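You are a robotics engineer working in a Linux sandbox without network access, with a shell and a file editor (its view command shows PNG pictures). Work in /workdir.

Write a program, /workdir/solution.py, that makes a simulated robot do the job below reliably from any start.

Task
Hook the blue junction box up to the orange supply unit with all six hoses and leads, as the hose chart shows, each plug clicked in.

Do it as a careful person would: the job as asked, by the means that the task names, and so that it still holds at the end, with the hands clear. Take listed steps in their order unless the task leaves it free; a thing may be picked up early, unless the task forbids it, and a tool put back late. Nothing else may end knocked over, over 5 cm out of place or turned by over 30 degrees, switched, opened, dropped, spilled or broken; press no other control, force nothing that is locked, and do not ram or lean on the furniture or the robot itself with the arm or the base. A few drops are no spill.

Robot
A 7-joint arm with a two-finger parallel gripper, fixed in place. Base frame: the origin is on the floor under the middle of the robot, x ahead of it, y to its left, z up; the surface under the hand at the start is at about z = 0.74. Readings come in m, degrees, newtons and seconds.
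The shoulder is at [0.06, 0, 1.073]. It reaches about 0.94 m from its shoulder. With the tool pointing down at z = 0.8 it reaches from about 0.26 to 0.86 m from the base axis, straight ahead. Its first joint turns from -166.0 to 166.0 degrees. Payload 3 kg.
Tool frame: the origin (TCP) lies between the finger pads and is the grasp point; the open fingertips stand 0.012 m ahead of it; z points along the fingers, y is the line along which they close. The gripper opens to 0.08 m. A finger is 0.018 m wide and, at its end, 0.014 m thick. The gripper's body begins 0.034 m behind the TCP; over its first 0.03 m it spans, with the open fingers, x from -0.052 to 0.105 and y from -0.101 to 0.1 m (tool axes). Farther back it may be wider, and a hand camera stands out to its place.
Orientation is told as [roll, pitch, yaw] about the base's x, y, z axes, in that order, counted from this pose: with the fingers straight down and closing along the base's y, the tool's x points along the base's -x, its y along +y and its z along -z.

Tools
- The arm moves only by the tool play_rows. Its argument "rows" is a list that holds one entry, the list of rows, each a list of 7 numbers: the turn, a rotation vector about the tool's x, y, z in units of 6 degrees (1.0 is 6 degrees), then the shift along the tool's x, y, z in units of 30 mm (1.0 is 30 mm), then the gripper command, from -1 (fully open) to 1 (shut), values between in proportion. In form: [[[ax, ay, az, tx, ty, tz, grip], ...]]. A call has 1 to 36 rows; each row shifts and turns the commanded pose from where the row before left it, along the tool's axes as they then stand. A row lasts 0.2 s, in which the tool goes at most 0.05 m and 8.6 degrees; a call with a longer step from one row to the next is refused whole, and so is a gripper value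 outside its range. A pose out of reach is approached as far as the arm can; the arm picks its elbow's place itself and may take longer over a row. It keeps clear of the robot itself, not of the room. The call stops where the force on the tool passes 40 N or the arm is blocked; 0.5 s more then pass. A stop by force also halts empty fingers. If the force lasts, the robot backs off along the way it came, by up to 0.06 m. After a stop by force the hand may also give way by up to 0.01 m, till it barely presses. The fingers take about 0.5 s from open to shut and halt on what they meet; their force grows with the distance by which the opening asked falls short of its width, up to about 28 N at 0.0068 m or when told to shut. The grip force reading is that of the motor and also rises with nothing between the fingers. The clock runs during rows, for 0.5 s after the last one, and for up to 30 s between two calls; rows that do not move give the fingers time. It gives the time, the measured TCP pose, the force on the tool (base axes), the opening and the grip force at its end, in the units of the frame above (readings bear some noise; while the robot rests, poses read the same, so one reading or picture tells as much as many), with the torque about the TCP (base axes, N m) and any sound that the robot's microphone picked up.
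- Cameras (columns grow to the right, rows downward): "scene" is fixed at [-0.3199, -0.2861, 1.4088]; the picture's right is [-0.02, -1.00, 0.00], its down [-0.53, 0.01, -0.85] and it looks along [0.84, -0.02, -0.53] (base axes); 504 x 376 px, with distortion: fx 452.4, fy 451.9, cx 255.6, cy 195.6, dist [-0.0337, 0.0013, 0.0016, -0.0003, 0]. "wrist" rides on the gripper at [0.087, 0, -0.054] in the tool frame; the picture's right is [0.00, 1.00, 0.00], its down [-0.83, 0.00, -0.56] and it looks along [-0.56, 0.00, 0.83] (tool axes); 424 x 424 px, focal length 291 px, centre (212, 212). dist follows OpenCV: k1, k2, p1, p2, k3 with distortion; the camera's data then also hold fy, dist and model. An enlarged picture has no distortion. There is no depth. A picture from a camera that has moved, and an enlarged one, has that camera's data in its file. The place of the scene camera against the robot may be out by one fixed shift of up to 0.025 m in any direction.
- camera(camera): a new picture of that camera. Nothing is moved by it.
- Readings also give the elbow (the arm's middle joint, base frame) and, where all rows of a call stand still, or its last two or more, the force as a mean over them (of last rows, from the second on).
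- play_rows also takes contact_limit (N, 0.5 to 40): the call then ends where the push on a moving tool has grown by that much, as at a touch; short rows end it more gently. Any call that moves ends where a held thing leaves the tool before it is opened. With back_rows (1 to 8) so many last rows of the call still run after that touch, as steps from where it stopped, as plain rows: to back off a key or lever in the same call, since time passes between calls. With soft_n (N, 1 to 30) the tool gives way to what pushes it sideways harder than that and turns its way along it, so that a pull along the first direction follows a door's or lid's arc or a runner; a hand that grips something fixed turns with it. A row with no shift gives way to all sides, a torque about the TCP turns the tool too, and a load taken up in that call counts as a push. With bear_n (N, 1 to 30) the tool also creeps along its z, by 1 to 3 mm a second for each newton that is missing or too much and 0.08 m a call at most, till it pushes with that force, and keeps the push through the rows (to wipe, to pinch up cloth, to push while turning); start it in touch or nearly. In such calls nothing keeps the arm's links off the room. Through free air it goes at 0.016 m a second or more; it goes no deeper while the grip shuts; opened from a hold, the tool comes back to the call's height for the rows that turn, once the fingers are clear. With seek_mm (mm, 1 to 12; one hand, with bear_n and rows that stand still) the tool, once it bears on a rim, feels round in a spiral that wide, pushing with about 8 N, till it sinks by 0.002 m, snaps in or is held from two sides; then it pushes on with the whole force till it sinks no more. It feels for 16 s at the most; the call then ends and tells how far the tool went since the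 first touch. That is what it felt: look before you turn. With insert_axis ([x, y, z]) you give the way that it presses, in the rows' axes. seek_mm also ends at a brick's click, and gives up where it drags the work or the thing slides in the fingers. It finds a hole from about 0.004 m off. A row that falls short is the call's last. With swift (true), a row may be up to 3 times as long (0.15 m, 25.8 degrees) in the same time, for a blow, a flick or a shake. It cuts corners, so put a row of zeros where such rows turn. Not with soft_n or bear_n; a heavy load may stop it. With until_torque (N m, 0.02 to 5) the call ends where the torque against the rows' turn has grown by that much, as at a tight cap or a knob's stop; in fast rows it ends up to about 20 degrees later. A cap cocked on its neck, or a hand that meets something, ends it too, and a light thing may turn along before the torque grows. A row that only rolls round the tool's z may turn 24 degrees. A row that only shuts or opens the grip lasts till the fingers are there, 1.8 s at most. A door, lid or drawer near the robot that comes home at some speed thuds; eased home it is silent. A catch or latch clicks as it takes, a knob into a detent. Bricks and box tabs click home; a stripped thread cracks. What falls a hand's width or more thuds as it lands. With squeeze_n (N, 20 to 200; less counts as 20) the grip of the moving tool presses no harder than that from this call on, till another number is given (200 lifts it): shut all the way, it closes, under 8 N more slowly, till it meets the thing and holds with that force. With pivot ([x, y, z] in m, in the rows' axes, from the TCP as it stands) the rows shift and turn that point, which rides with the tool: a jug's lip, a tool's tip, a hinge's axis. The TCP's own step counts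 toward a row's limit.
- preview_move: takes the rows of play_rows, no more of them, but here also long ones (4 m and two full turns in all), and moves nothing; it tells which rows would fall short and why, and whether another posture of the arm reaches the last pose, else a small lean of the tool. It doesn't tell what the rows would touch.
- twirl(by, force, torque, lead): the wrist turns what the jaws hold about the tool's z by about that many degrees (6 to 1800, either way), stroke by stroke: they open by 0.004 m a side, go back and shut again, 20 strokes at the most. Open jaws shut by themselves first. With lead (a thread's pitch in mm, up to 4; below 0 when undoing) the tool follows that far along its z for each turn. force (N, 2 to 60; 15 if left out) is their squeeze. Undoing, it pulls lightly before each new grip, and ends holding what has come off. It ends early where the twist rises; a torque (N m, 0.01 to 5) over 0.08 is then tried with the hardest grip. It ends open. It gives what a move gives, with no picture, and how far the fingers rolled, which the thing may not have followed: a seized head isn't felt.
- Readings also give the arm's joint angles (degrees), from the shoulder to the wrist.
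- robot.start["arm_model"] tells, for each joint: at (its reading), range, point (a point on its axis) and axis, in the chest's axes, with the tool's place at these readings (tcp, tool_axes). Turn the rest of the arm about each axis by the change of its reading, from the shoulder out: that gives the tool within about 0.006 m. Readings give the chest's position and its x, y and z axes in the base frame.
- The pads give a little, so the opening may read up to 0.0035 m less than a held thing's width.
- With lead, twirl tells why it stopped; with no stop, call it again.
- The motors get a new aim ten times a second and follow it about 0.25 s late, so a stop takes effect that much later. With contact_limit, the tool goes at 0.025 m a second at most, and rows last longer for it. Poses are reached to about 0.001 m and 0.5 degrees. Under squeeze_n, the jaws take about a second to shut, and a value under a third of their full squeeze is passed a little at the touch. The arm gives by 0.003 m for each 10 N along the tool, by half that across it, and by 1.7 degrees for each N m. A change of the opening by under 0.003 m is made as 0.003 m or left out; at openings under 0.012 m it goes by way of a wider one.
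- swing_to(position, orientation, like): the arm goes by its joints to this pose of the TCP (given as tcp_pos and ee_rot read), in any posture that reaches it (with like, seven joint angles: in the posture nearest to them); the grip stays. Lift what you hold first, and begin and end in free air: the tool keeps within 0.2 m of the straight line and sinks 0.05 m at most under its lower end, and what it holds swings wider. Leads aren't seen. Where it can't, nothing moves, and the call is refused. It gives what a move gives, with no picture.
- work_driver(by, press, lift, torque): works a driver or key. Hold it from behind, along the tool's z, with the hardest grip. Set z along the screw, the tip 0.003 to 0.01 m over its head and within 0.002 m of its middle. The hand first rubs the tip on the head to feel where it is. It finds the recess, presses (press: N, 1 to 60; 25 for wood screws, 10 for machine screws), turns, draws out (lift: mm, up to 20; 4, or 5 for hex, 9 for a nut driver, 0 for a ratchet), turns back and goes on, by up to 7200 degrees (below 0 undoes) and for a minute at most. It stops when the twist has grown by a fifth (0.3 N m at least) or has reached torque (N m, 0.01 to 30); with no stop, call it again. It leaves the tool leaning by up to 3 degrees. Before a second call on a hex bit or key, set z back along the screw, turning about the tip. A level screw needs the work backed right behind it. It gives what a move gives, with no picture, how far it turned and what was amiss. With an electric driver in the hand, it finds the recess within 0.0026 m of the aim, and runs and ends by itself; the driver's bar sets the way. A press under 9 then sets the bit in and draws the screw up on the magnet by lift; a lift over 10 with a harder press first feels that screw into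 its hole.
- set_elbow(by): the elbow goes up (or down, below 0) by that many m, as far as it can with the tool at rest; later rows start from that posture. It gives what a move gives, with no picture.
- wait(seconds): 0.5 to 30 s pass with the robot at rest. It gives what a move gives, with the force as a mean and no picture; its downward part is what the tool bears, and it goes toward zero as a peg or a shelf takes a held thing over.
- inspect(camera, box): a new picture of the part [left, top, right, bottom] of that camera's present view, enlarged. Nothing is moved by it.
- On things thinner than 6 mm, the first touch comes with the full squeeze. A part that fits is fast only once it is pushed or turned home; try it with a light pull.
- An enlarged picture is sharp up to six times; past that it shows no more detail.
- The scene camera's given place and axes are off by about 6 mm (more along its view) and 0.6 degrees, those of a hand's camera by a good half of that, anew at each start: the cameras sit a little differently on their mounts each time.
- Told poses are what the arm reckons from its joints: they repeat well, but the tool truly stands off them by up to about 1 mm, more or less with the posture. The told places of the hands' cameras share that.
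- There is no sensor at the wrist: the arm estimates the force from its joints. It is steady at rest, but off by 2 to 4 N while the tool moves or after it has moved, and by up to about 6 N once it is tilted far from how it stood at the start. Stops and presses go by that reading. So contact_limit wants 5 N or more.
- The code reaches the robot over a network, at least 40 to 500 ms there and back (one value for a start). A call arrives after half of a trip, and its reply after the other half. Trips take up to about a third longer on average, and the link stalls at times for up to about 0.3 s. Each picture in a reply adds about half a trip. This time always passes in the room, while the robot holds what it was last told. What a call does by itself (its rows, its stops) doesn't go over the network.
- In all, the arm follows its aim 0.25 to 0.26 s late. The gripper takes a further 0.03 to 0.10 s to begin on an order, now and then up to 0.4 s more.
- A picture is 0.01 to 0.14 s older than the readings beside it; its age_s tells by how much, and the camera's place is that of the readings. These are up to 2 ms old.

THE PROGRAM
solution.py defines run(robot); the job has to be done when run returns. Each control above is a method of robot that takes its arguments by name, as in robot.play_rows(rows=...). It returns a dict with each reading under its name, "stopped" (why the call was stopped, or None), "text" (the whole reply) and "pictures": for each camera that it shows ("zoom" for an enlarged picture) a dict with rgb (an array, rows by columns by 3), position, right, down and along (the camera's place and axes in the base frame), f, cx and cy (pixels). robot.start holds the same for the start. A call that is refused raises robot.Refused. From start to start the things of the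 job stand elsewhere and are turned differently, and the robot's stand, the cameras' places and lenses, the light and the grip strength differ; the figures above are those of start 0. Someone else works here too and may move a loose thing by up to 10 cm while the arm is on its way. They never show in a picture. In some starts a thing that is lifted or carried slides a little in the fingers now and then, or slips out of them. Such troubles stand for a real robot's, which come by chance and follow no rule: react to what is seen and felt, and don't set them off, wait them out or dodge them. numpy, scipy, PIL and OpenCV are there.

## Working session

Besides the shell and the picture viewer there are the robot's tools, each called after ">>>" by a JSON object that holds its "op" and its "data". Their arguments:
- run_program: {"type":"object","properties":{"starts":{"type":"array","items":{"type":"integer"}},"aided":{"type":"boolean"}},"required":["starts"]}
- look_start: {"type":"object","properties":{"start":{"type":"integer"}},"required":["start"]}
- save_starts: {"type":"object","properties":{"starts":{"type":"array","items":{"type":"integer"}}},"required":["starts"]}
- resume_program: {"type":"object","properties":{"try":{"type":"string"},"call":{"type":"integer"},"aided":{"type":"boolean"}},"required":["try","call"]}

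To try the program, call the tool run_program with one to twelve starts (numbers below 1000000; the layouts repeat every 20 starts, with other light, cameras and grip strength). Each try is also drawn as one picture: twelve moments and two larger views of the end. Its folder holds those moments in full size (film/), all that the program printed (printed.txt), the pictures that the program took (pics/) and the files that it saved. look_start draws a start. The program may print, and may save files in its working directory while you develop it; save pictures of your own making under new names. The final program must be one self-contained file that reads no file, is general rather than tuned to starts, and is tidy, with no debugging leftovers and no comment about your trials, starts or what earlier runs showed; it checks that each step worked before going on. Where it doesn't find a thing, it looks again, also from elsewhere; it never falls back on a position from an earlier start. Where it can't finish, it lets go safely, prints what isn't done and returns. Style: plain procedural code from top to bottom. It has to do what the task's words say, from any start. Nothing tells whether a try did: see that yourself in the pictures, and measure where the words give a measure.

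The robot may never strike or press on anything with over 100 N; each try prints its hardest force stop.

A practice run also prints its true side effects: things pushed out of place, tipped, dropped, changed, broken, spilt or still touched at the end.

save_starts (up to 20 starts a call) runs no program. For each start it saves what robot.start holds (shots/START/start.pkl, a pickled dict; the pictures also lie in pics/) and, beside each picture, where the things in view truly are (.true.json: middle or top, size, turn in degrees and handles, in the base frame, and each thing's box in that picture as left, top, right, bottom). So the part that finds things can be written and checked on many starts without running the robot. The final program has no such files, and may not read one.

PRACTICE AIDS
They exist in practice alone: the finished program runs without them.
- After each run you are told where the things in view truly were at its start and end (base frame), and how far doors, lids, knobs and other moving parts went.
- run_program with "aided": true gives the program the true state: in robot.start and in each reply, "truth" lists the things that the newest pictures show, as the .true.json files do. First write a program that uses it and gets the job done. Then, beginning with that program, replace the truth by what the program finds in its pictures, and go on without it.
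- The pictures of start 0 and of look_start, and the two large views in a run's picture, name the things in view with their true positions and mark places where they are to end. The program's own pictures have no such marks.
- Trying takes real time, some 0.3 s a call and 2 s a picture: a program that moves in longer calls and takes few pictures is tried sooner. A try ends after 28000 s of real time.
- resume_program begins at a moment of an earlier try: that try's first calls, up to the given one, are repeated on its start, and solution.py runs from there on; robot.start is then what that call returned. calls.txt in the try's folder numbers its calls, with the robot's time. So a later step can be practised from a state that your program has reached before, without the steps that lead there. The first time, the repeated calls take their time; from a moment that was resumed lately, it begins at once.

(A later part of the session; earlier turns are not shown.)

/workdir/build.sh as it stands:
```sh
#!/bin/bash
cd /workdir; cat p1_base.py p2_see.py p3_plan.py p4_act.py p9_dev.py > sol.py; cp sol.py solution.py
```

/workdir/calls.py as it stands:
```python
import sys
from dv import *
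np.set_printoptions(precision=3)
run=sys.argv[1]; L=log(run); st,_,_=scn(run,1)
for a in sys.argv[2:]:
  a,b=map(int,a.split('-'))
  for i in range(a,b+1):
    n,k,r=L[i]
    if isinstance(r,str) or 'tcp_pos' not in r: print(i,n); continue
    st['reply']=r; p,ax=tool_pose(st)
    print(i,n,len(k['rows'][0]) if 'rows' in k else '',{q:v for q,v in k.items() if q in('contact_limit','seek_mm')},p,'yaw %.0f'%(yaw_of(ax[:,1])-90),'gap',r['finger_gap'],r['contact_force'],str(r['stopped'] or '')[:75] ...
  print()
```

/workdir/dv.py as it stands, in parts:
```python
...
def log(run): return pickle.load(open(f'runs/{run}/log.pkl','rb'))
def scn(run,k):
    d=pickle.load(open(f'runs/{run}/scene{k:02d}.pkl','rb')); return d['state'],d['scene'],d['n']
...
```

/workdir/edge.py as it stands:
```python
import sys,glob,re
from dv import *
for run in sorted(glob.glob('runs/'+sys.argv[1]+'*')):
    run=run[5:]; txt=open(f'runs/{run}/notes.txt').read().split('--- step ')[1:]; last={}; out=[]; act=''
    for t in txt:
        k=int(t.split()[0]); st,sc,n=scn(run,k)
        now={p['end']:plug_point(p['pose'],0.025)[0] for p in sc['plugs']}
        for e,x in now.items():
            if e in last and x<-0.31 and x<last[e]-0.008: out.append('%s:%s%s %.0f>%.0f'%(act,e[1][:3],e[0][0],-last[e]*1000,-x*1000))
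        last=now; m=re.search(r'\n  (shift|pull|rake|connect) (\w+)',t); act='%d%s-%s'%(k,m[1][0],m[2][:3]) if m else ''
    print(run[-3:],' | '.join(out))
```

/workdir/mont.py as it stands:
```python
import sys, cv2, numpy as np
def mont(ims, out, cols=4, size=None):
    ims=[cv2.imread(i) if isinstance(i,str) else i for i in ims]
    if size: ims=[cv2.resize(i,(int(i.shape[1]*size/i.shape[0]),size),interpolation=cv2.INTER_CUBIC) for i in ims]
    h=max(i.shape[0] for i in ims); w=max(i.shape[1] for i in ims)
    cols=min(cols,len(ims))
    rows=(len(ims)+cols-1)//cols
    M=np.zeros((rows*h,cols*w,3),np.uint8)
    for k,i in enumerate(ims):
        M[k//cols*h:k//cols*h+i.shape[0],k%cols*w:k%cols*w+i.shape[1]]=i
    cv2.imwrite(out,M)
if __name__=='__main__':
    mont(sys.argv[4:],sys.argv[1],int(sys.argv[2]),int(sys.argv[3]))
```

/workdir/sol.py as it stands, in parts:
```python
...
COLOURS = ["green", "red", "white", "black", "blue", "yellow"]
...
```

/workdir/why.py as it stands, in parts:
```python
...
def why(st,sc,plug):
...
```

```bash
cd /workdir && for s in 106 108; do grep -e grasp -e touch -e seek -e push -e STOP -e HEARD -e RESULT runs/016_start$s/notes.txt | sed 's/  */ /g' | tr '\n' ';' | sed 's/RESULT/\n/g' | cut -c1-260; echo; done
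```

```text
 grasp 0.0155 0.023 25 0.03256 [-32.633 -0.752 12.596]; touch 0.004056 [-0.2, 0.3, 0.5] 0.0152 ; push [1.644 0.39 0.621] [-2.3, 1.2, 0.4] snap; 
 True; grasp 0.0155 0.03 25 0.03256 [-33.989 -0.252 13.064]; touch 0.004665 [0.9, 3.1, -0.5] 0.0155 ; push [1.035 0.646 0.653] [-22.1, -4.1, 3.3] snap; 
 True; grasp 0.0224 0.03 15 0.0435 [-44.166 -7.171 6.835]; touch 0.01562 [-0.8, -0.6, 0.5] 0.0224 ; seek [0.577 0.79 0.882] [-1.6, -0.8, -0.2] snap; 
 True; grasp 0.0221 0.037 15 0.0435 [-42.923 -0.963 9.921]; touch 0.005128 [-1.6, 0.0, -0.2] 0.0221 ; seek [-3.628 -0.346 1.496] [-1.7, 8.2, -8.0] ; push [0.472 0.153 1.196] [-2.0, -1.0, -0.7] snap; 
 True; grasp 0.0155 0.03 25 0.03256 [-32.891 0.064 13.042]; touch 0.004902 [0.8, 0.0, -0.2] 0.0155 ; push [0.698 0.646 0.375] [-4.3, -2.2, 2.6] snap; 
 True; grasp 0.0155 0.03 25 0.03256 [-30.873 2.217 9.384]; touch 0.007516 [2.3, 2.4, 0.2] 0.0158 ; seek [-2.715 2.091 1.033] [-8.8, -2.7, -0.8] ; push [1.385 1.09 0.733] [-1.5, 1.4, 1.3] snap; 
 True; grasp 0.0155 0.03 25 0.03256 [-33.227 -0.257 13.37 ]; touch 0.008446 [1.6, -0.9, 0.0] 0.0155 ; seek [-2.645 0.747 2.848] [-4.6, 1.3, -0.6] ; push [3.455 0.345 0.748] [-27.6, -2.6, 0.9] snap; 
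 True; grasp 0.0158 0.03 25 0.03256 [-33.109 -0.651 12.059]; touch 0.01378 [0.3, -0.4, -0.1] 0.0158 ; seek [1.821 0.39 1.558] [-1.6, -0.3, -0.8] snap; 
 True;

 grasp 0.0155 0.03 25 0.03256 [-33.474 -0.245 13.425]; touch 0.00484 [1.4, 0.2, -0.1] 0.0155 ; push [ 0.56 0.578 -0.67 ] [-0.7, -2.3, -0.1] snap; 
 True; grasp 0.0153 0.03 25 0.03256 [-31.775 -0.015 13.861]; touch 0.00572 [2.8, 1.5, 0.3] 0.0153 ; seek [-2.421 1.944 2.494] [-5.7, 1.2, -1.4] ; push [2.779 1.845 0.894] [-25.7, -7.2, 1.5] snap; 
 True; grasp 0.0225 0.03 15 0.0435 [-42.223 2.137 11.312]; touch 0.01621 [1.1, 0.1, -0.3] 0.0225 ; seek [ 1.286 0.774 -0.357] [-3.0, -0.2, 0.7] snap; 
 True; grasp 0.0223 0.037 15 0.0435 [-42.461 -0.011 10.984]; touch 0.01517 [0.8, -0.3, -0.4] 0.0225 ; seek [-0.069 0.846 -0.529] [-0.9, -0.6, 0.2] snap; 
 True; grasp 0.0155 0.03 25 0.03256 [-31.472 -0.144 13.269]; touch 0.00623 [1.7, 0.1, 0.6] 0.0153 ; seek [-3.23 2.244 3.186] [-5.2, 0.8, -7.2] ; push [2.57 2.245 3.586] [2.3, -2.2, -0.5] ; seek [2.67 0.845 1.686] [-8.6, 0.4, 2.8] ; push [3.57 0.445 1.286] [-4.
 False; 
 False; 
 False; 
 False;
```

```bash
cd /workdir && sed -i "s/r\['finger_gap'\],r\['contact_force'\],/r['finger_gap'],r['contact_force'],np.round(r['joint angles']).astype(int) if os.environ.get('J') else '',[x[:12] for x in r if 'reach' in x or 'short' in x],/; s/^import sys/import sys,os/" calls.py && cat > c.sh <<'E'
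#!/bin/bash
python3 calls.py "$@" | sed -e 's/play_rows //' -e 's/  */ /g' -e "s/{'contact_limit': /L/" -e 's/{} //' -e 's/stopped in //' -e 's/the force on the tool //' -e 's/\[\]//' | cut -c1-${W:-125}
E
chmod +x c.sh; grep -e '^---' -e down runs/016_start108/notes.txt | tail -9 | cut -c1-60;  grep -e '^---'  runs/016_start106/notes.txt | sed -n 3p; J=1 ./c.sh 016_start108 171-186 205-211
```

```text
  down 0.0005906 [0.8, 0.3, 1.7] 0.0374
--- step 5 call 163 t 288.0 plugs 8 seated 4
  down 0.0003854 [-0.3, 0.3, 1.4] 0.03
--- step 6 call 201 t 397.6 plugs 8 seated 4
  down 0.0105 [0.3, -0.3, 0.9] 0.0304
--- step 7 call 227 t 448.4 plugs 8 seated 4
  down 0.003732 [-0.3, -0.6, 2.0] 0.0304
--- step 8 call 252 t 498.8 plugs 8 seated 4
  down 0.009768 [-0.6, 0.4, 1.2] 0.0304
--- step 3 call 96 t 155.2 plugs 10 seated 2
171 2 [-0.309 0.339 0.22 ] yaw 90 gap 0.03 [0.6, -0.9, 0.9] [-55 -40 102 124 78 53 -88]  
172 4 [-0.309 0.339 0.082] yaw 90 gap 0.03 [0.5, 0.5, 1.2] [ -69 -51 120 121 96 48 -100]  
173 2 [-0.305 0.339 0.044] yaw 90 gap 0.03 [0.0, -0.2, 1.6] [ -72 -55 124 118 101 48 -103]  
174 6 L8} [-0.305 0.34 0.022] yaw 90 gap 0.03 [-0.3, 0.3, 1.4] [ -73 -58 126 117 104 48 -104]  
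175 2 [-0.305 0.34 0.022] yaw 90 gap 0.0155 [-0.5, 0.0, 1.4] [ -73 -58 126 117 104 48 -104]  
176 16 [-0.059 0.28 0.105] yaw 0 gap 0.0153 [0.4, -0.3, 1.2] [-89 -78 110 92 76 45 5]  
177 4 [-0.055 0.28 0.068] yaw 0 gap 0.0153 [0.9, 0.2, 0.3] [-91 -81 113 90 77 43 5]  
178 14 L8} [-0.038 0.28 0.068] yaw 0 gap 0.0153 [1.7, 0.1, 0.6] [-94 -82 113 86 77 43 6]  row 11: changed by as much as was a
179 10 {'seek_mm': 7} [-0.035 0.281 0.071] yaw 0 gap 0.0153 [-5.2, 0.8, -7.2] [-94 -83 111 83 72 46 9]  
180 12 L26} [-0.029 0.281 0.072] yaw 0 gap 0.0155 [2.3, -2.2, -0.5] [-95 -82 112 83 74 44 8]  row 12: changed by as much as w
181 10 {'seek_mm': 7} [-0.029 0.28 0.07 ] yaw 0 gap 0.0155 [-8.6, 0.4, 2.8] [-96 -80 115 85 78 42 4]  
182 7 L26} [-0.028 0.279 0.07 ] yaw 0 gap 0.0153 [-4.5, 0.1, 1.6] [-95 -81 114 84 76 42 6]  row 7: changed by as much as was 
183 3 [-0.052 0.278 0.069] yaw -0 gap 0.0153 [1.6, -0.2, -0.2] [-92 -80 114 89 76 42 5]  
184 15 [-0.304 0.339 0.108] yaw 90 gap 0.0153 [1.2, -0.3, 1.5] [-70 -46 120 121 89 48 -96]  
185 3 [-0.305 0.338 0.047] yaw 89 gap 0.0153 [0.4, 0.1, 1.4] [ -74 -52 126 118 97 47 -101]  
186 6 L8} [-0.306 0.338 0.025] yaw 89 gap 0.0153 [-0.1, 0.2, 1.2] [ -76 -55 128 117 100 46 -103]  

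205 inspect
206 6 [-0.261 -0.24 0.251] yaw -0 gap 0.08 [-1.6, -0.1, 2.3] [-112 -15 100 126 5 86 -18]  
207 inspect
208 21 [-0.308 -0.227 0.23 ] yaw -91 gap 0.08 [0.3, -0.5, 1.2] [-70 -67 76 159 47 57 52]  
209 2 [-0.308 -0.227 0.23 ] yaw -91 gap 0.0304 [0.2, -0.4, 1.4] [-70 -67 76 159 47 57 52]  
210 4 [-0.311 -0.228 0.092] yaw -91 gap 0.0304 [0.7, -0.9, 0.4] [-84 -59 106 158 68 36 50]  
211 2 [-0.307 -0.229 0.053] yaw -91 gap 0.0304 [-0.8, -0.4, 1.1] [-92 -59 116 155 74 32 47]  
```

```bash
cd /workdir && grep -e close runs/016_start108/notes.txt | cut -c1-150 | tail -4;  J=1 ./c.sh 016_start108 212-213 236-240; J=1 ./c.sh 016_start106 104-109;  grep -e close runs/016_start106/notes.txt | cut -c1-150 | sed -n 3p; python3 - <<'E'
from dv import *
L=log('016_start108'); print(L[178][2]['text'][-300:]); print(L[180][2]['text'][-400:]); print([(i,L[i][2]['grasp_force']) for i in (175,177,180,182)])
L=log('016_start106'); print([(i,r['grasp_force']) for i,(n,k,r) in enumerate(L) if 'seek_mm' in k])
E
```

```text
  close [-0.305  0.371  0.008 89.759 -0.182] 0.5879 change [-0.565  0.278 -0.514  0.272 -0.182]
  close [ -0.308  -0.261   0.008 268.579  -0.434] 0.5794 change [-0.374  0.163 -0.548  0.147 -0.434]
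  close [-0.246  0.304  0.009 76.203  0.848] 0.5661 change [-0.166 -0.302  0.022 -0.072  0.848]
  close [ -0.246  -0.311   0.009 270.102   0.148] 0.5487 change [ 0.512 -0.278 -0.27   1.29   0.148]
212 6 L8} [-0.307 -0.229 0.032] yaw -91 gap 0.0304 [0.3, -0.3, 0.9] [-95 -60 120 153 78 30 46]  
213 11 L7} [-0.304 -0.215 0.23 ] yaw -91 gap 0.0304 [-0.5, -0.2, 1.0] [-68 -65 76 158 45 56 55]  

236 4 [-0.256 0.271 0.085] yaw 76 gap 0.0304 [0.5, -0.1, 1.6] [-15 48 52 126 -73 15 15]  
237 2 [-0.254 0.27 0.048] yaw 76 gap 0.0304 [0.6, 0.4, 1.9] [-11 52 46 122 -79 13 19]  
238 6 L8} [-0.254 0.27 0.025] yaw 76 gap 0.0304 [-0.3, -0.6, 2.0] [ -8 54 43 120 -83 12 22]  
239 11 L7} [-0.254 0.259 0.224] yaw 76 gap 0.0304 [-0.2, -0.3, 2.6] [-38 42 80 132 -53 29 1]  
240 2 [-0.254 0.259 0.224] yaw 76 gap 0.0798 [-0.2, -0.3, 2.6] [-38 42 80 132 -53 29 1]  

104 2 [-0.211 -0.276 0.218] yaw -90 gap 0.0304 [0.9, -1.8, 0.5] [-20 -7 14 146 -20 41 100]  
105 4 [-0.211 -0.276 0.079] yaw -90 gap 0.0304 [1.4, -0.8, 0.7] [-12 14 2 145 -41 23 119]  
106 2 [-0.206 -0.277 0.042] yaw -90 gap 0.0304 [0.9, -0.7, 1.4] [ 2 22 -11 143 -39 17 119]  
107 6 L8} [-0.207 -0.277 0.019] yaw -90 gap 0.0304 [0.6, -0.6, 0.4] [ 9 26 -18 142 -34 13 116]  
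108 2 [-0.207 -0.276 0.019] yaw -90 gap 0.0224 [0.5, -0.2, 0.5] [ 9 26 -18 142 -34 13 116]  
109 15 [-0.082 -0.279 0.104] yaw -1 gap 0.0224 [-0.2, 0.1, -0.3] [-27 24 16 131 -18 11 5]  

  close [ -0.2    -0.321   0.012 270.045  -0.264] 0.5821 change [-0.311 -0.625 -0.321 -0.192 -0.264]
ow a turn about the tool's z of: [110.0, -260.0]
chest position: [0.0001, -0.0, 1.073]
chest axes: [[1.0, 0.0, 0.0], [0.0, 1.0, 0.0], [0.0, 0.0, 1.0]]
stopped in row 11: the force on the tool changed by as much as was asked; the commanded pose now lies on the row's line, as far along as the tool got
ngles: [-95.2, -82.2, 112.3, 83.3, 74.0, 44.4, 7.6]
elbow: [0.1652, 0.3089, 1.085]
joints allow a turn about the tool's z of: [110.0, -260.0]
chest position: [0.0002, -0.0, 1.073]
chest axes: [[1.0, 0.0, -0.0001], [0.0, 1.0, 0.0], [0.0001, 0.0, 1.0]]
stopped in row 12: the force on the tool changed by as much as was asked; the commanded pose now lies on the row's line, as far along as the tool got
[(175, 27.0), (177, 27.6), (180, 27.4), (182, 26.5)]
[(112, 36.2), (145, 36.2), (212, 35.8), (246, 36.6), (280, 35.7)]
```

```bash
cd /workdir
python3 - <<'E'
import glob,re,collections
from dv import *
T=collections.defaultdict(list)
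for f in glob.glob('runs/01[45]_*/notes.txt'):
    for t in open(f).read().split('--- step ')[1:]:
        c=re.search(r'connect (\w+)',t); m=re.search(r'touch ([-\d.e]+)',t)
        if c and m:
            s=re.search(r'seek \[([^\]]*)\](.*)',t)
            T[c[1] if c[1] in('green','black') else 'air' if c[1] in ('white','yellow') else 'water'].append((float(m[1])*1000,'S' if s and 'snap' in s[2] else 'n' if s else 'p'))
for c,v in T.items(): print(c,' '.join('%.0f%s'%x for x in sorted(v)))
for run in ('015_start106','015_start108','015_start110'):
    st,sc,n=scn(run,1); o=[]
    for c in COLOURS:
        p=sc['points'][c]; p=p[abs(p[:,1])<0.15]; near=cdist(p[:,:2],p[:,:2])<0.012; zs=np.array([np.median(p[k,2]) for k in near])
        o.append('%s %s/%s'%(c[:3],np.round(np.percentile(p[:,2],[50,90,99])*1000).astype(int),np.round(np.percentile(zs,[50,90,99])*1000).astype(int)))
    print(' '.join(o))
E
```

```text
green 3p 4p 4p 4p 5p 5p 5n 5n 5n 6n 6n 6n 6n 7n 7n 9S 9S 9S 10S 10S 10S 10S 10S 10S 10S 11S 11S 11S 11S 11S 12S 12S 12S 12S 13S 13S 13S 15S
air 4p 4p 4p 4p 4p 5p 5n 5n 6n 6n 6S 6n 6n 6n 6n 6S 7n 7S 7n 7n 7n 7S 9n 9S 10S 10S 10S 10S 11S 11S 11S 11S 11S 11n 11S 11S 11S 11S 12S 12S 12S 12S 12S 12n 12S 12S 12S 12S 12S 12S 12S 12S 12S 13S 13S 13S 13S 13n 13S 13S 13S 13S 13S 13S 13S 13S 13S 13S 13S 13S 13S 13S 14S 14S 14S 15S 15S 15S 15S 16S
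black 4p 4p 4p 5p 5p 6n 6S 6n 6n 6n 8n 8n 8n 9S 10n 10S 11n 13S 13S 14S 14S 14S 14S 14S 15S 15S 15S 16S 16S 16S 16S 16n 16S 17S 17S 17S 18S 18n 18S 18S
water 4p 4p 4p 4p 5p 5p 5p 5n 5S 6n 6n 6n 6n 6n 6n 7n 8n 9S 9S 9n 10S 11S 11S 11S 12S 12S 12S 12S 12S 12S 12S 13S 13S 13S 13S 13S 13S 13S 13S 13S 13S 14S 14S 14S 14S 14S 14S 14S 14S 14S 14S 14S 14S 14S 14S 15S 15S 15S 15S 15S 15S 15S 15S 15S 15S 16S 16S 16n 17S 18S
gre [4 4 6]/[4 4 6] red [4 4 4]/[4 4 4] whi [6 6 6]/[6 6 6] bla [4 4 4]/[4 4 4] blu [4 4 4]/[4 4 4] yel [4 4 4]/[4 4 4]
gre [4 6 6]/[4 6 6] red [4 4 4]/[4 4 4] whi [4 6 6]/[4 6 6] bla [4 4 4]/[4 4 4] blu [4 4 4]/[4 4 4] yel [4 4 4]/[4 4 4]
gre [4 4 4]/[4 4 4] red [4 4 4]/[4 4 4] whi [4 6 6]/[4 6 6] bla [ 4 10 12]/[ 4 10 12] blu [4 4 4]/[4 4 4] yel [4 4 4]/[4 4 4]
```

```bash
cd /workdir && ./build.sh; ls; wc -l p*.py; cat p1_base.py
```

```text
base.py
build.sh
c.sh
c1.py
calls.py
devlib.py
dv.py
e1.py
e1s.sh
e2.py
edge.py
geo.py
lib0.py
mont.py
nt.sh
old
p1_base.py
p2_see.py
p3_plan.py
p4_act.py
p9_dev.py
pics
pk.py
runs
shots
sm.sh
sol.py
solution.py
st1.py
st2.py
start0
sv.py
sv2.py
t1.py
tops.sh
v
why.py
x1.py
z1.py
z2.py
z3.py
  416 p1_base.py
  261 p2_see.py
  321 p3_plan.py
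  288 p4_act.py
   55 p9_dev.py
    8 pk.py
 1349 total
"""Connects the junction box to the supply unit with all six hoses.

Perception and planning use the bench frame: x points into the port panels,
y to their left, z up, and the origin lies on the table between the two boxes.
A plug's pose is (x, y, z, yaw, pitch) of the front of its collar; its pin
points along the yaw.
"""
import itertools
from collections import Counter

import cv2
import numpy as np
from scipy.optimize import least_squares, minimize
from scipy.spatial.distance import cdist
from scipy.spatial.transform import Rotation
from scipy.special import expit

# ---------------------------------------------------------------- the parts

COLOURS = ["green", "red", "white", "black", "blue", "yellow"]
# Hoses with a wide span hang close to the panels, so they go in before those that sag further out.
TIGHT = ["green", "red", "white"]
RANK = dict(green=0, red=0, white=0, black=3, yellow=4, blue=5)
BOXES = {
    "supply": dict(paint="orange", spans=((0, 0.24), (-0.182, 0.182), (0, 0.192)),
                   ports=["white", "yellow", "green", "blue", "red", "black"]),
    "junction": dict(paint="blue", spans=((0, 0.12), (-0.182, 0.182), (0, 0.126)),
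                     ports=["yellow", "white", "blue", "green", "black", "red"]),
}
FOOT = (-0.022, 0), (-0.112, -0.088), (0, 0.007)
TABLE_EDGE, TABLE_END = -0.343, 0.65
PORT_HEIGHT = 0.055
PORT_PITCH = 0.056
HOSE_LENGTH = 0.52
COLLAR = 0.0092
# Direction and strength of each colour in log chroma, taken against the table.
HUES = dict(green=(-158, 0.8), red=(0, 0.95), blue=(125, 0.9), yellow=(-85, 1.3))
# How much pin, collar, body, sleeve and hose show of a plug's own colour, and of black (white on a black plug).
LOOKS = dict(other=[(0, 0, 1, 0, 1), (0, 0, 0, 0.9, 0)],
             yellow=[(0.4, 0, 1, 0, 1), (0, 0, 0, 0.9, 0)],
             white=[(0.2, 0.6, 1, 0, 1), (0, 0, 0, 0.9, 0)],
             black=[(0.2, 0.2, 0.9, 1, 1), (0, 0.6, 0, 0, 0)])
# Sizes in m; `body` and `end` are measured back from the collar's front. The hand holds a
# plug `hold` behind the collar's front and `rise` over its axis, leaning back by `tilt` degrees.
SLIM = dict(radius=0.009, body=0.039, sleeve=0.0056, end=0.053, hose=0.003, disc=0.017, hold=0.035, rise=0.007, tilt=23)
AIR, WATER = dict(SLIM, pin=0.014, pin_radius=0.0035), dict(SLIM, pin=0.015, pin_radius=0.0026)
PLUGS = dict(white=AIR, yellow=AIR, blue=WATER, red=WATER,
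             green=dict(pin=0.012, pin_radius=0.0055, radius=0.011, body=0.043, sleeve=0.0077, end=0.057,
                        hose=0.003, disc=0.019, hold=0.0385, rise=0.005, tilt=20),
             black=dict(pin=0.017, pin_radius=0.0045, radius=0.0125, body=0.049, sleeve=0.009, end=0.063,
                        hose=0.004, disc=0.0205, hold=0.0435, rise=0.003, tilt=15))

# ---------------------------------------------------------------- the robot

UP = np.array([0.0, 0.0, 1.0])
TOOL_DOWN = np.diag([-1.0, 1.0, -1.0])
TABLE_LEVEL = 0.74
SHOULDER = np.array([0.06, 0.0, 1.073])
CAMERA_PLACE = np.array([0.087, 0.0, -0.054])
CAMERA_AXES = np.array([[0.0, -0.8264, -0.563], [1.0, 0.0, 0.0], [0.0, -0.563, 0.8264]])
TRAVEL_HEIGHT = 0.22
CARRY_HEIGHT = 0.105
PINCH_HEIGHT = 0.09
RAKE_BERTH = 0.0325
MAX_STEPS = 34

# Height maps of the table, and the margins by which they are grown.
CELL, MAP_CORNER, MAP_SHAPE = 0.002, np.array([-0.52, -0.76]), (340, 760)
MARGINS = (0.0, 0.002, 0.004, 0.008)


# ---------------------------------------------------------------- geometry

def unit(v):
    return v / np.linalg.norm(v, axis=-1, keepdims=True)


def wrap(degrees):
    return (degrees + 180) % 360 - 180


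def heading(yaw, pitch=0.0):
    yaw, pitch = np.broadcast_arrays(np.radians(yaw), np.radians(pitch))
    return np.stack([np.cos(yaw) * np.cos(pitch), np.sin(yaw) * np.cos(pitch), np.sin(pitch)], -1)


def yaw_of(v):
    return np.degrees(np.arctan2(v[..., 1], v[..., 0]))


def turn(axes, degrees):
    return Rotation.from_euler(axes, degrees, degrees=True).as_matrix()


def hand_axes(yaw, tilt):
    """Tool axes with the fingers leaning towards `yaw` by `tilt` and the camera trailing."""
    forward, left = heading(yaw, tilt), heading(np.add(yaw, 90))
    forward, left = np.broadcast_arrays(forward, left)
    return np.stack([-forward, left, np.cross(-forward, left)], -1)


def to_bench(state, points):
    return (points - state["origin"]) @ state["frame"]


def stretch(state, p, axes):
    """Least distance from the shoulder to the wrist for a tool pose; the arm spans 0.715 m."""
    arm = p - 0.207 * axes[..., 2] - to_bench(state, SHOULDER)
    along = np.sum(arm * axes[..., 2], -1)
    return np.hypot(along, np.sqrt(np.sum(arm * arm, -1) - along ** 2) - 0.088)


def wrist_twist(state, p, yaw):
    """About what the last joint reads at a tool pose, measured from the middle of its range."""
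    return wrap(yaw_of(p - to_bench(state, SHOULDER)) - yaw + 45)


def port_pose(state, name, colour):
    """The pose of a plug that is seated in a port."""
    x, y, yaw = state["boxes"][name]
    offset = (2.5 - BOXES[name]["ports"].index(colour)) * PORT_PITCH
    return np.append(np.array([x, y, PORT_HEIGHT]) + offset * heading(yaw + 90), [yaw, 0.0])


# ---------------------------------------------------------------- moving

def tool_pose(state):
    reply = state["reply"]
    return to_bench(state, np.array(reply["tcp_pos"])), state["frame"].T @ turn("xyz", reply["ee_rot"]) @ TOOL_DOWN


def poses_between(state, start, goal, step):
    """Evenly spaced poses; the hand turns whichever way its last joint allows."""
    (p0, r0), (p1, r1) = start, goal
    yaw0, yaw1 = yaw_of(r0[:, 1]) - 90, yaw_of(r1[:, 1]) - 90
    spin = wrap(yaw1 - yaw0)
    sweep = wrap(yaw_of(p1 - to_bench(state, SHOULDER)) - yaw_of(p0 - to_bench(state, SHOULDER)))
    if abs(spin) > 25 and abs(wrist_twist(state, p0, yaw0) + sweep - spin) > 180:
        spin -= 360 * np.sign(spin)
    lean = Rotation.from_matrix((turn("z", spin) @ r0).T @ r1).as_rotvec()
    count = int(np.ceil(max(np.linalg.norm(p1 - p0) / step, (abs(spin) + np.degrees(np.linalg.norm(lean))) / 8, 1)))
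    return [(p0 + (p1 - p0) * k, turn("z", spin * k) @ r0 @ Rotation.from_rotvec(lean * k).as_matrix())
            for k in np.arange(1, count + 1) / count]


def rows_through(poses, grip):
    return [[*(Rotation.from_matrix(r0.T @ r1).as_rotvec(degrees=True) / 6).tolist(),
             *(r0.T @ (p1 - p0) / 0.03).tolist(), float(grip)]
            for (p0, r0), (p1, r1) in zip(poses, poses[1:])]


def route(state, goals, step):
    poses = [state["aim"]]
    for goal in goals:
        poses += poses_between(state, poses[-1], goal, step)
    return poses


def play(state, rows, **options):
    state["reply"] = state["robot"].play_rows(rows=[rows], **options)
    state["heard"] += str(state["reply"].get("heard", ""))
    return state["reply"]["stopped"]


def move(state, *goals, step=0.045, rest=0, **options):
    """Goes through the goals in straight lines. False if the move was stopped or fell short."""
    poses = route(state, goals, step)
    poses += poses[-1:] * rest
    for first in range(0, len(poses) - 1, 36):
        part = poses[first:first + 37]
        stopped = play(state, rows_through(part, state["grip"]), **options)
        p, axes = tool_pose(state)
        askew = Rotation.from_matrix(axes.T @ part[-1][1]).magnitude()
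        if stopped or np.linalg.norm(p - part[-1][0]) > 0.012 or askew > np.radians(4):
            state["aim"] = p, axes
            return False
        state["aim"] = part[-1]
    return True


def travel(state, goal):
    """A move through free air with an empty hand; goes by the joints where the straight way is barred."""
    if move(state, goal, rest=2):
        return True
    p, axes = state["origin"] + state["frame"] @ goal[0], state["frame"] @ goal[1]
    try:
        state["reply"] = state["robot"].swing_to(
            position=p.tolist(), orientation=Rotation.from_matrix(axes @ TOOL_DOWN).as_euler("xyz", degrees=True).tolist())
    except state["robot"].Refused:
        return False
    state["aim"] = tool_pose(state)
    return move(state, goal, rest=2)


def set_grip(state, opening):
    """Sets the fingers' opening in m (0 grips) and returns the opening that they reach."""
    state["grip"] = float(np.clip(1 - opening / 0.04, -1, 1))
    play(state, [[0.0] * 6 + [state["grip"]]] * 2)
    return state["reply"]["finger_gap"]


# ---------------------------------------------------------------- pictures

def as_view(state, picture, mount):
    """A picture with its camera's pose in the bench frame, corrected for the camera's mount."""
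    u, _, vt = np.linalg.svd(np.column_stack([picture["right"], picture["down"], picture["along"]]))
    axes = state["frame"].T @ u @ vt
    return dict(rgb=np.asarray(picture["rgb"], np.uint8),
                pos=to_bench(state, np.array(picture["position"])) + axes @ mount[:3],
                axes=axes @ Rotation.from_rotvec(mount[3:]).as_matrix(),
                f=np.array([picture["f"], picture.get("fy", picture["f"])]),
                centre=np.array([picture["cx"], picture["cy"]]) - 0.5)


def project(view, points):
    local = (points - view["pos"]) @ view["axes"]
    return local[..., :2] / np.maximum(local[..., 2:], 1e-3) * view["f"] + view["centre"]


def rays(view, pixels):
    xy = (pixels - view["centre"]) / view["f"]
    return np.concatenate([xy, np.ones_like(xy[..., :1])], -1) @ view["axes"].T


def at_height(view, pixels, z):
    d = rays(view, pixels)
    return view["pos"] + d * (z - view["pos"][2]) / np.minimum(d[..., 2:], -1e-3)


def sample(image, pixels):
    """Interpolated image values; zero outside the image."""
    flat = np.asarray(pixels, np.float32).reshape(-1, pixels.shape[-2], 2)
    return cv2.remap(image, flat, None, cv2.INTER_LINEAR).reshape(pixels.shape[:-1] + image.shape[2:])


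def look_pose(state, eye, target, yaw=0.0):
    """A tool pose that points the hand camera at the target, from `eye` or as near to it as the arm gets."""
    inward = to_bench(state, SHOULDER) - eye
    side = np.sign(np.cross(heading(yaw), inward)[2])
    for back, swing in itertools.product(np.arange(0, 0.6, 0.02), (0, 15, 30, 45)):
        place = eye + back * unit(inward * [1, 1, 0])
        along = unit(target - place)
        right = heading(yaw + side * swing + 90)
        right = unit(right - along * (right @ along))
        axes = Rotation.from_matrix(np.column_stack([right, np.cross(along, right), along]) @ CAMERA_AXES.T).as_matrix()
        if stretch(state, place - axes @ CAMERA_PLACE, axes) < 0.69:
            break
    return place - axes @ CAMERA_PLACE, axes


def picture_from(state, pose):
    travel(state, pose)
    return state["robot"].camera(camera="wrist")["pictures"]["wrist"]


# ---------------------------------------------------------------- finding the boxes

def paint_masks(rgb):
    hsv = cv2.cvtColor(cv2.GaussianBlur(rgb, (0, 0), 0.7), cv2.COLOR_RGB2HSV_FULL).astype(float)
    hue, saturation, lit = hsv[..., 0] * 360 / 256, hsv[..., 1] / 255, hsv[..., 2] > 30
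    ranges = dict(red=(-3, 12, 0.6), orange=(17.5, 8.5, 0.75), yellow=(47, 12, 0.65),
                  green=(130, 35, 0.4), blue=(225, 25, 0.4))
    return {name: lit & (abs(wrap(hue - middle)) < spread) & (saturation > least)
            for name, (middle, spread, least) in ranges.items()}


def blobs(mask, least):
    count, labels, stats, _ = cv2.connectedComponentsWithStats(mask.astype(np.uint8), connectivity=4)
    return [np.argwhere(labels == i)[:, ::-1] for i in range(1, count) if stats[i, cv2.CC_STAT_AREA] >= least]


def rough_bench(view):
    """Origin and yaw of the bench frame from the two painted lids, or None."""
    masks, lids = paint_masks(view["rgb"]), []
    for box in BOXES.values():
        solid = cv2.morphologyEx(masks[box["paint"]].astype(np.uint8), cv2.MORPH_OPEN, np.ones((7, 7), np.uint8))
        found = [at_height(view, blob, box["spans"][2][1]) for blob in blobs(solid, 300)]
        found = [points for points in found if np.linalg.norm(points.mean(0)) < 1.3
                 and all(0.2 < np.linalg.norm(points.mean(0) - lid) < 0.55 for lid in lids)]
        if not found:
            return None
        points = max(found, key=len)
        lids.append(np.average(points, 0, np.linalg.norm(points - view["pos"], axis=1) ** 3))
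    yaw = yaw_of(lids[0] - lids[1]) - 82
    return ((lids[0] + lids[1]) / 2 - 0.085 * heading(yaw)) * [1, 1, 0], yaw


def match_ports(view, name):
    """A box's (x, y, yaw) from the order of its coloured discs in one picture, or None."""
    masks, order, spots = paint_masks(view["rgb"]), BOXES[name]["ports"], []
    for colour in ("yellow", "green", "blue", "red"):
        for blob in blobs(masks[colour], 25):
            place = at_height(view, blob.mean(0), PORT_HEIGHT)
            scale = (place - view["pos"]) @ view["axes"][:, 2] / view["f"][0]
            narrow, wide = np.sqrt(abs(np.linalg.eigvalsh(np.cov(blob.T)))) * scale
            if narrow > 0.003 and 0.006 < wide < 0.014:
                spots.append((2.5 - order.index(colour), place))
    best, box = (3, -np.inf), None
    for (k1, p1), (k2, p2) in itertools.permutations(spots, 2):
        if k1 > k2 and abs(np.linalg.norm(p1 - p2) / ((k1 - k2) * PORT_PITCH) - 1) < 0.12:
            left = unit(p1 - p2)
            middle = (p1 + p2 - (k1 + k2) * PORT_PITCH * left) / 2
            misses = np.array([np.linalg.norm(middle + k * PORT_PITCH * left - p) for k, p in spots])
            merit = (np.sum(misses < 0.01), -np.sum(misses[misses < 0.01]))
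            if merit > best and (middle - view["pos"]) @ np.cross(left, UP) > 0:
                best, box = merit, np.append(middle[:2], yaw_of(left) - 90)
    return box


def disc_centre(view, port, radius):
    """The pixel of a port's middle, from a circle fitted to the rim of its disc; None unless it shows whole."""
    place, left = port[:3], heading(port[3] + 90)
    angles = np.linspace(0, 2 * np.pi, 60, endpoint=False)
    basis = np.column_stack([np.cos(angles), np.sin(angles), np.ones(60)])
    spokes = basis[:, :2] @ np.array([left, UP])
    for span in (0.007, 0.003, 0.003):
        radii, pace = np.linspace(radius - span, radius + span, 41, retstep=True)
        pixels = project(view, place + spokes[:, None] * radii[:, None])
        if pixels.min() < 1 or pixels.max() > len(view["rgb"]) - 2:
            return None
        strip = cv2.GaussianBlur(sample(view["rgb"].astype(np.float32), pixels), (0, 0), 1.5, sigmaY=0.01)
        edge = cv2.GaussianBlur(np.linalg.norm(np.gradient(strip, axis=1), axis=2), (0, 0), 0.0006 / pace, sigmaY=0.01)
        peak = np.clip(edge.argmax(1), 1, 39)
        a, b, c = (edge[np.arange(60), peak + i] for i in (-1, 0, 1))
        found = radii[peak] + np.clip((a - c) / (2 * (a - 2 * b + c) - 1e-9), -1, 1) * pace
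        weight = np.ones(60)
        for _ in range(8):
            circle = np.linalg.lstsq(basis * weight[:, None], found * weight, rcond=None)[0]
            miss = abs(found - basis @ circle)
            weight = 1 / (1 + (miss / max(0.0003, 1.5 * np.median(miss))) ** 2)
        place = place + circle[0] * left + circle[1] * UP
    return project(view, place) if np.mean(miss < 0.0007) > 0.8 and abs(circle[2] / radius - 1) < 0.12 else None


def shift_frame(state, origin, yaw):
    """Moves the bench frame to a place and yaw that are given in the present one."""
    p, axes = state["aim"]
    state["aim"] = (p - origin) @ turn("z", yaw), turn("z", -yaw) @ axes
    state["origin"] = state["origin"] + state["frame"] @ origin
    state["frame"] = state["frame"] @ turn("z", yaw)
    state["boxes"] = {name: np.append(((np.append(box[:2], 0) - origin) @ turn("z", yaw))[:2], box[2] - yaw)
                      for name, box in state["boxes"].items()}


def fit_ports(state, pictures):
    """Fits the boxes, the table's level and the camera's mount to the ports in all pictures."""
    def apply(x):
        return dict(state, boxes=dict(zip(BOXES, x[7:].reshape(2, 3))), origin=state["origin"] + x[6] * UP)

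    def misses(x):
        trial = apply(x)
        views = [as_view(trial, picture, x[:6]) for picture in pictures]
        errors = [project(views[k], port_pose(trial, name, colour)[:3]) - pixel for k, name, colour, pixel in seen]
        return np.concatenate(errors + [0.3 * x[:7] / [0.004, 0.004, 0.005, 0.006, 0.006, 0.006, 0.004]])

    for _ in range(2):
        seen = [(k, name, colour, disc_centre(as_view(state, picture, state["mount"]),
                                              port_pose(state, name, colour), PLUGS[colour]["disc"]))
                for k, picture in enumerate(pictures) for name in BOXES for colour in COLOURS]
        seen = [sight for sight in seen if sight[3] is not None]
        if min(sum(sight[1] == name for sight in seen) for name in BOXES) < 4:
            return False
        guess = np.concatenate([state["mount"], [0], *state["boxes"].values()])
        x = least_squares(misses, guess, loss="cauchy", f_scale=0.6, x_scale="jac").x
        state["mount"], state["boxes"] = x[:6], apply(x)["boxes"]
        middle = np.mean(list(state["boxes"].values()), 0)
        shift_frame(state, np.append(middle[:2], x[6]), middle[2])
    return np.median(abs(misses(np.concatenate([state["mount"], [0], *state["boxes"].values()])))) < 0.6


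def find_boxes(state):
    """Finds both boxes, sets the bench frame and calibrates the hand camera on the ports."""
    no_mount = np.zeros(6)
    rough = rough_bench(as_view(state, state["robot"].start["pictures"]["scene"], no_mount))
    sweep = [(0.7 * heading(yaw), yaw) for yaw in (0, 40, -40, 80, -80)]
    pictures, found = [], {}
    for origin, yaw in ([rough] if rough else []) + sweep:
        for side in (0.17, -0.17):
            target = origin + side * heading(yaw + 90)
            eye = target - 0.33 * heading(yaw) + 0.36 * UP
            pictures.append(picture_from(state, look_pose(state, eye, target - 0.08 * heading(yaw), yaw)))
            for name in BOXES:
                box = match_ports(as_view(state, pictures[-1], no_mount), name)
                if box is not None:
                    found.setdefault(name, box)
        if len(found) == len(BOXES):
            break
    else:
        return False
    state["boxes"] = {name: found[name] for name in BOXES}
    middle = np.mean(list(found.values()), 0)
    shift_frame(state, np.append(middle[:2], 0), middle[2])
    for height in (0.15, 0.19):
        for y, yaw, tilt in ((-0.30, 40, 8), (-0.19, 0, 20), (-0.07, -40, 8), (0.07, 40, 8), (0.19, 0, 20), (0.28, -35, 8)):
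            pictures.append(picture_from(state, (np.array([-0.17, y, height]), hand_axes(yaw, tilt))))
        if fit_ports(state, pictures):
            return True
    return False


def new_state(robot):
    state = dict(robot=robot, reply=robot.start, origin=TABLE_LEVEL * UP, frame=np.eye(3), mount=np.zeros(6),
                 boxes={}, grip=-1.0, heard="", seated=set(), balked=set(), tries=Counter(), dice=np.random.default_rng(0))
    state["aim"] = tool_pose(state)
    return state


def survey_pictures(state, columns=(0.27, 0.0, -0.27)):
    """Pictures of the table from two rows of places above it."""
    stations = [([-0.15, y, 0.34], [-0.12, y, 0]) for y in columns]
    stations += [([-0.37, y, 0.32], [-0.19, y, 0]) for y in columns[::-1]]
    poses = [look_pose(state, np.array(eye), np.array(target)) for eye, target in stations]
    p, axes = state["aim"]
    if np.linalg.norm(poses[-1][0] - p) < np.linalg.norm(poses[0][0] - p):
        poses.reverse()
    return [picture_from(state, pose) for pose in poses]
```

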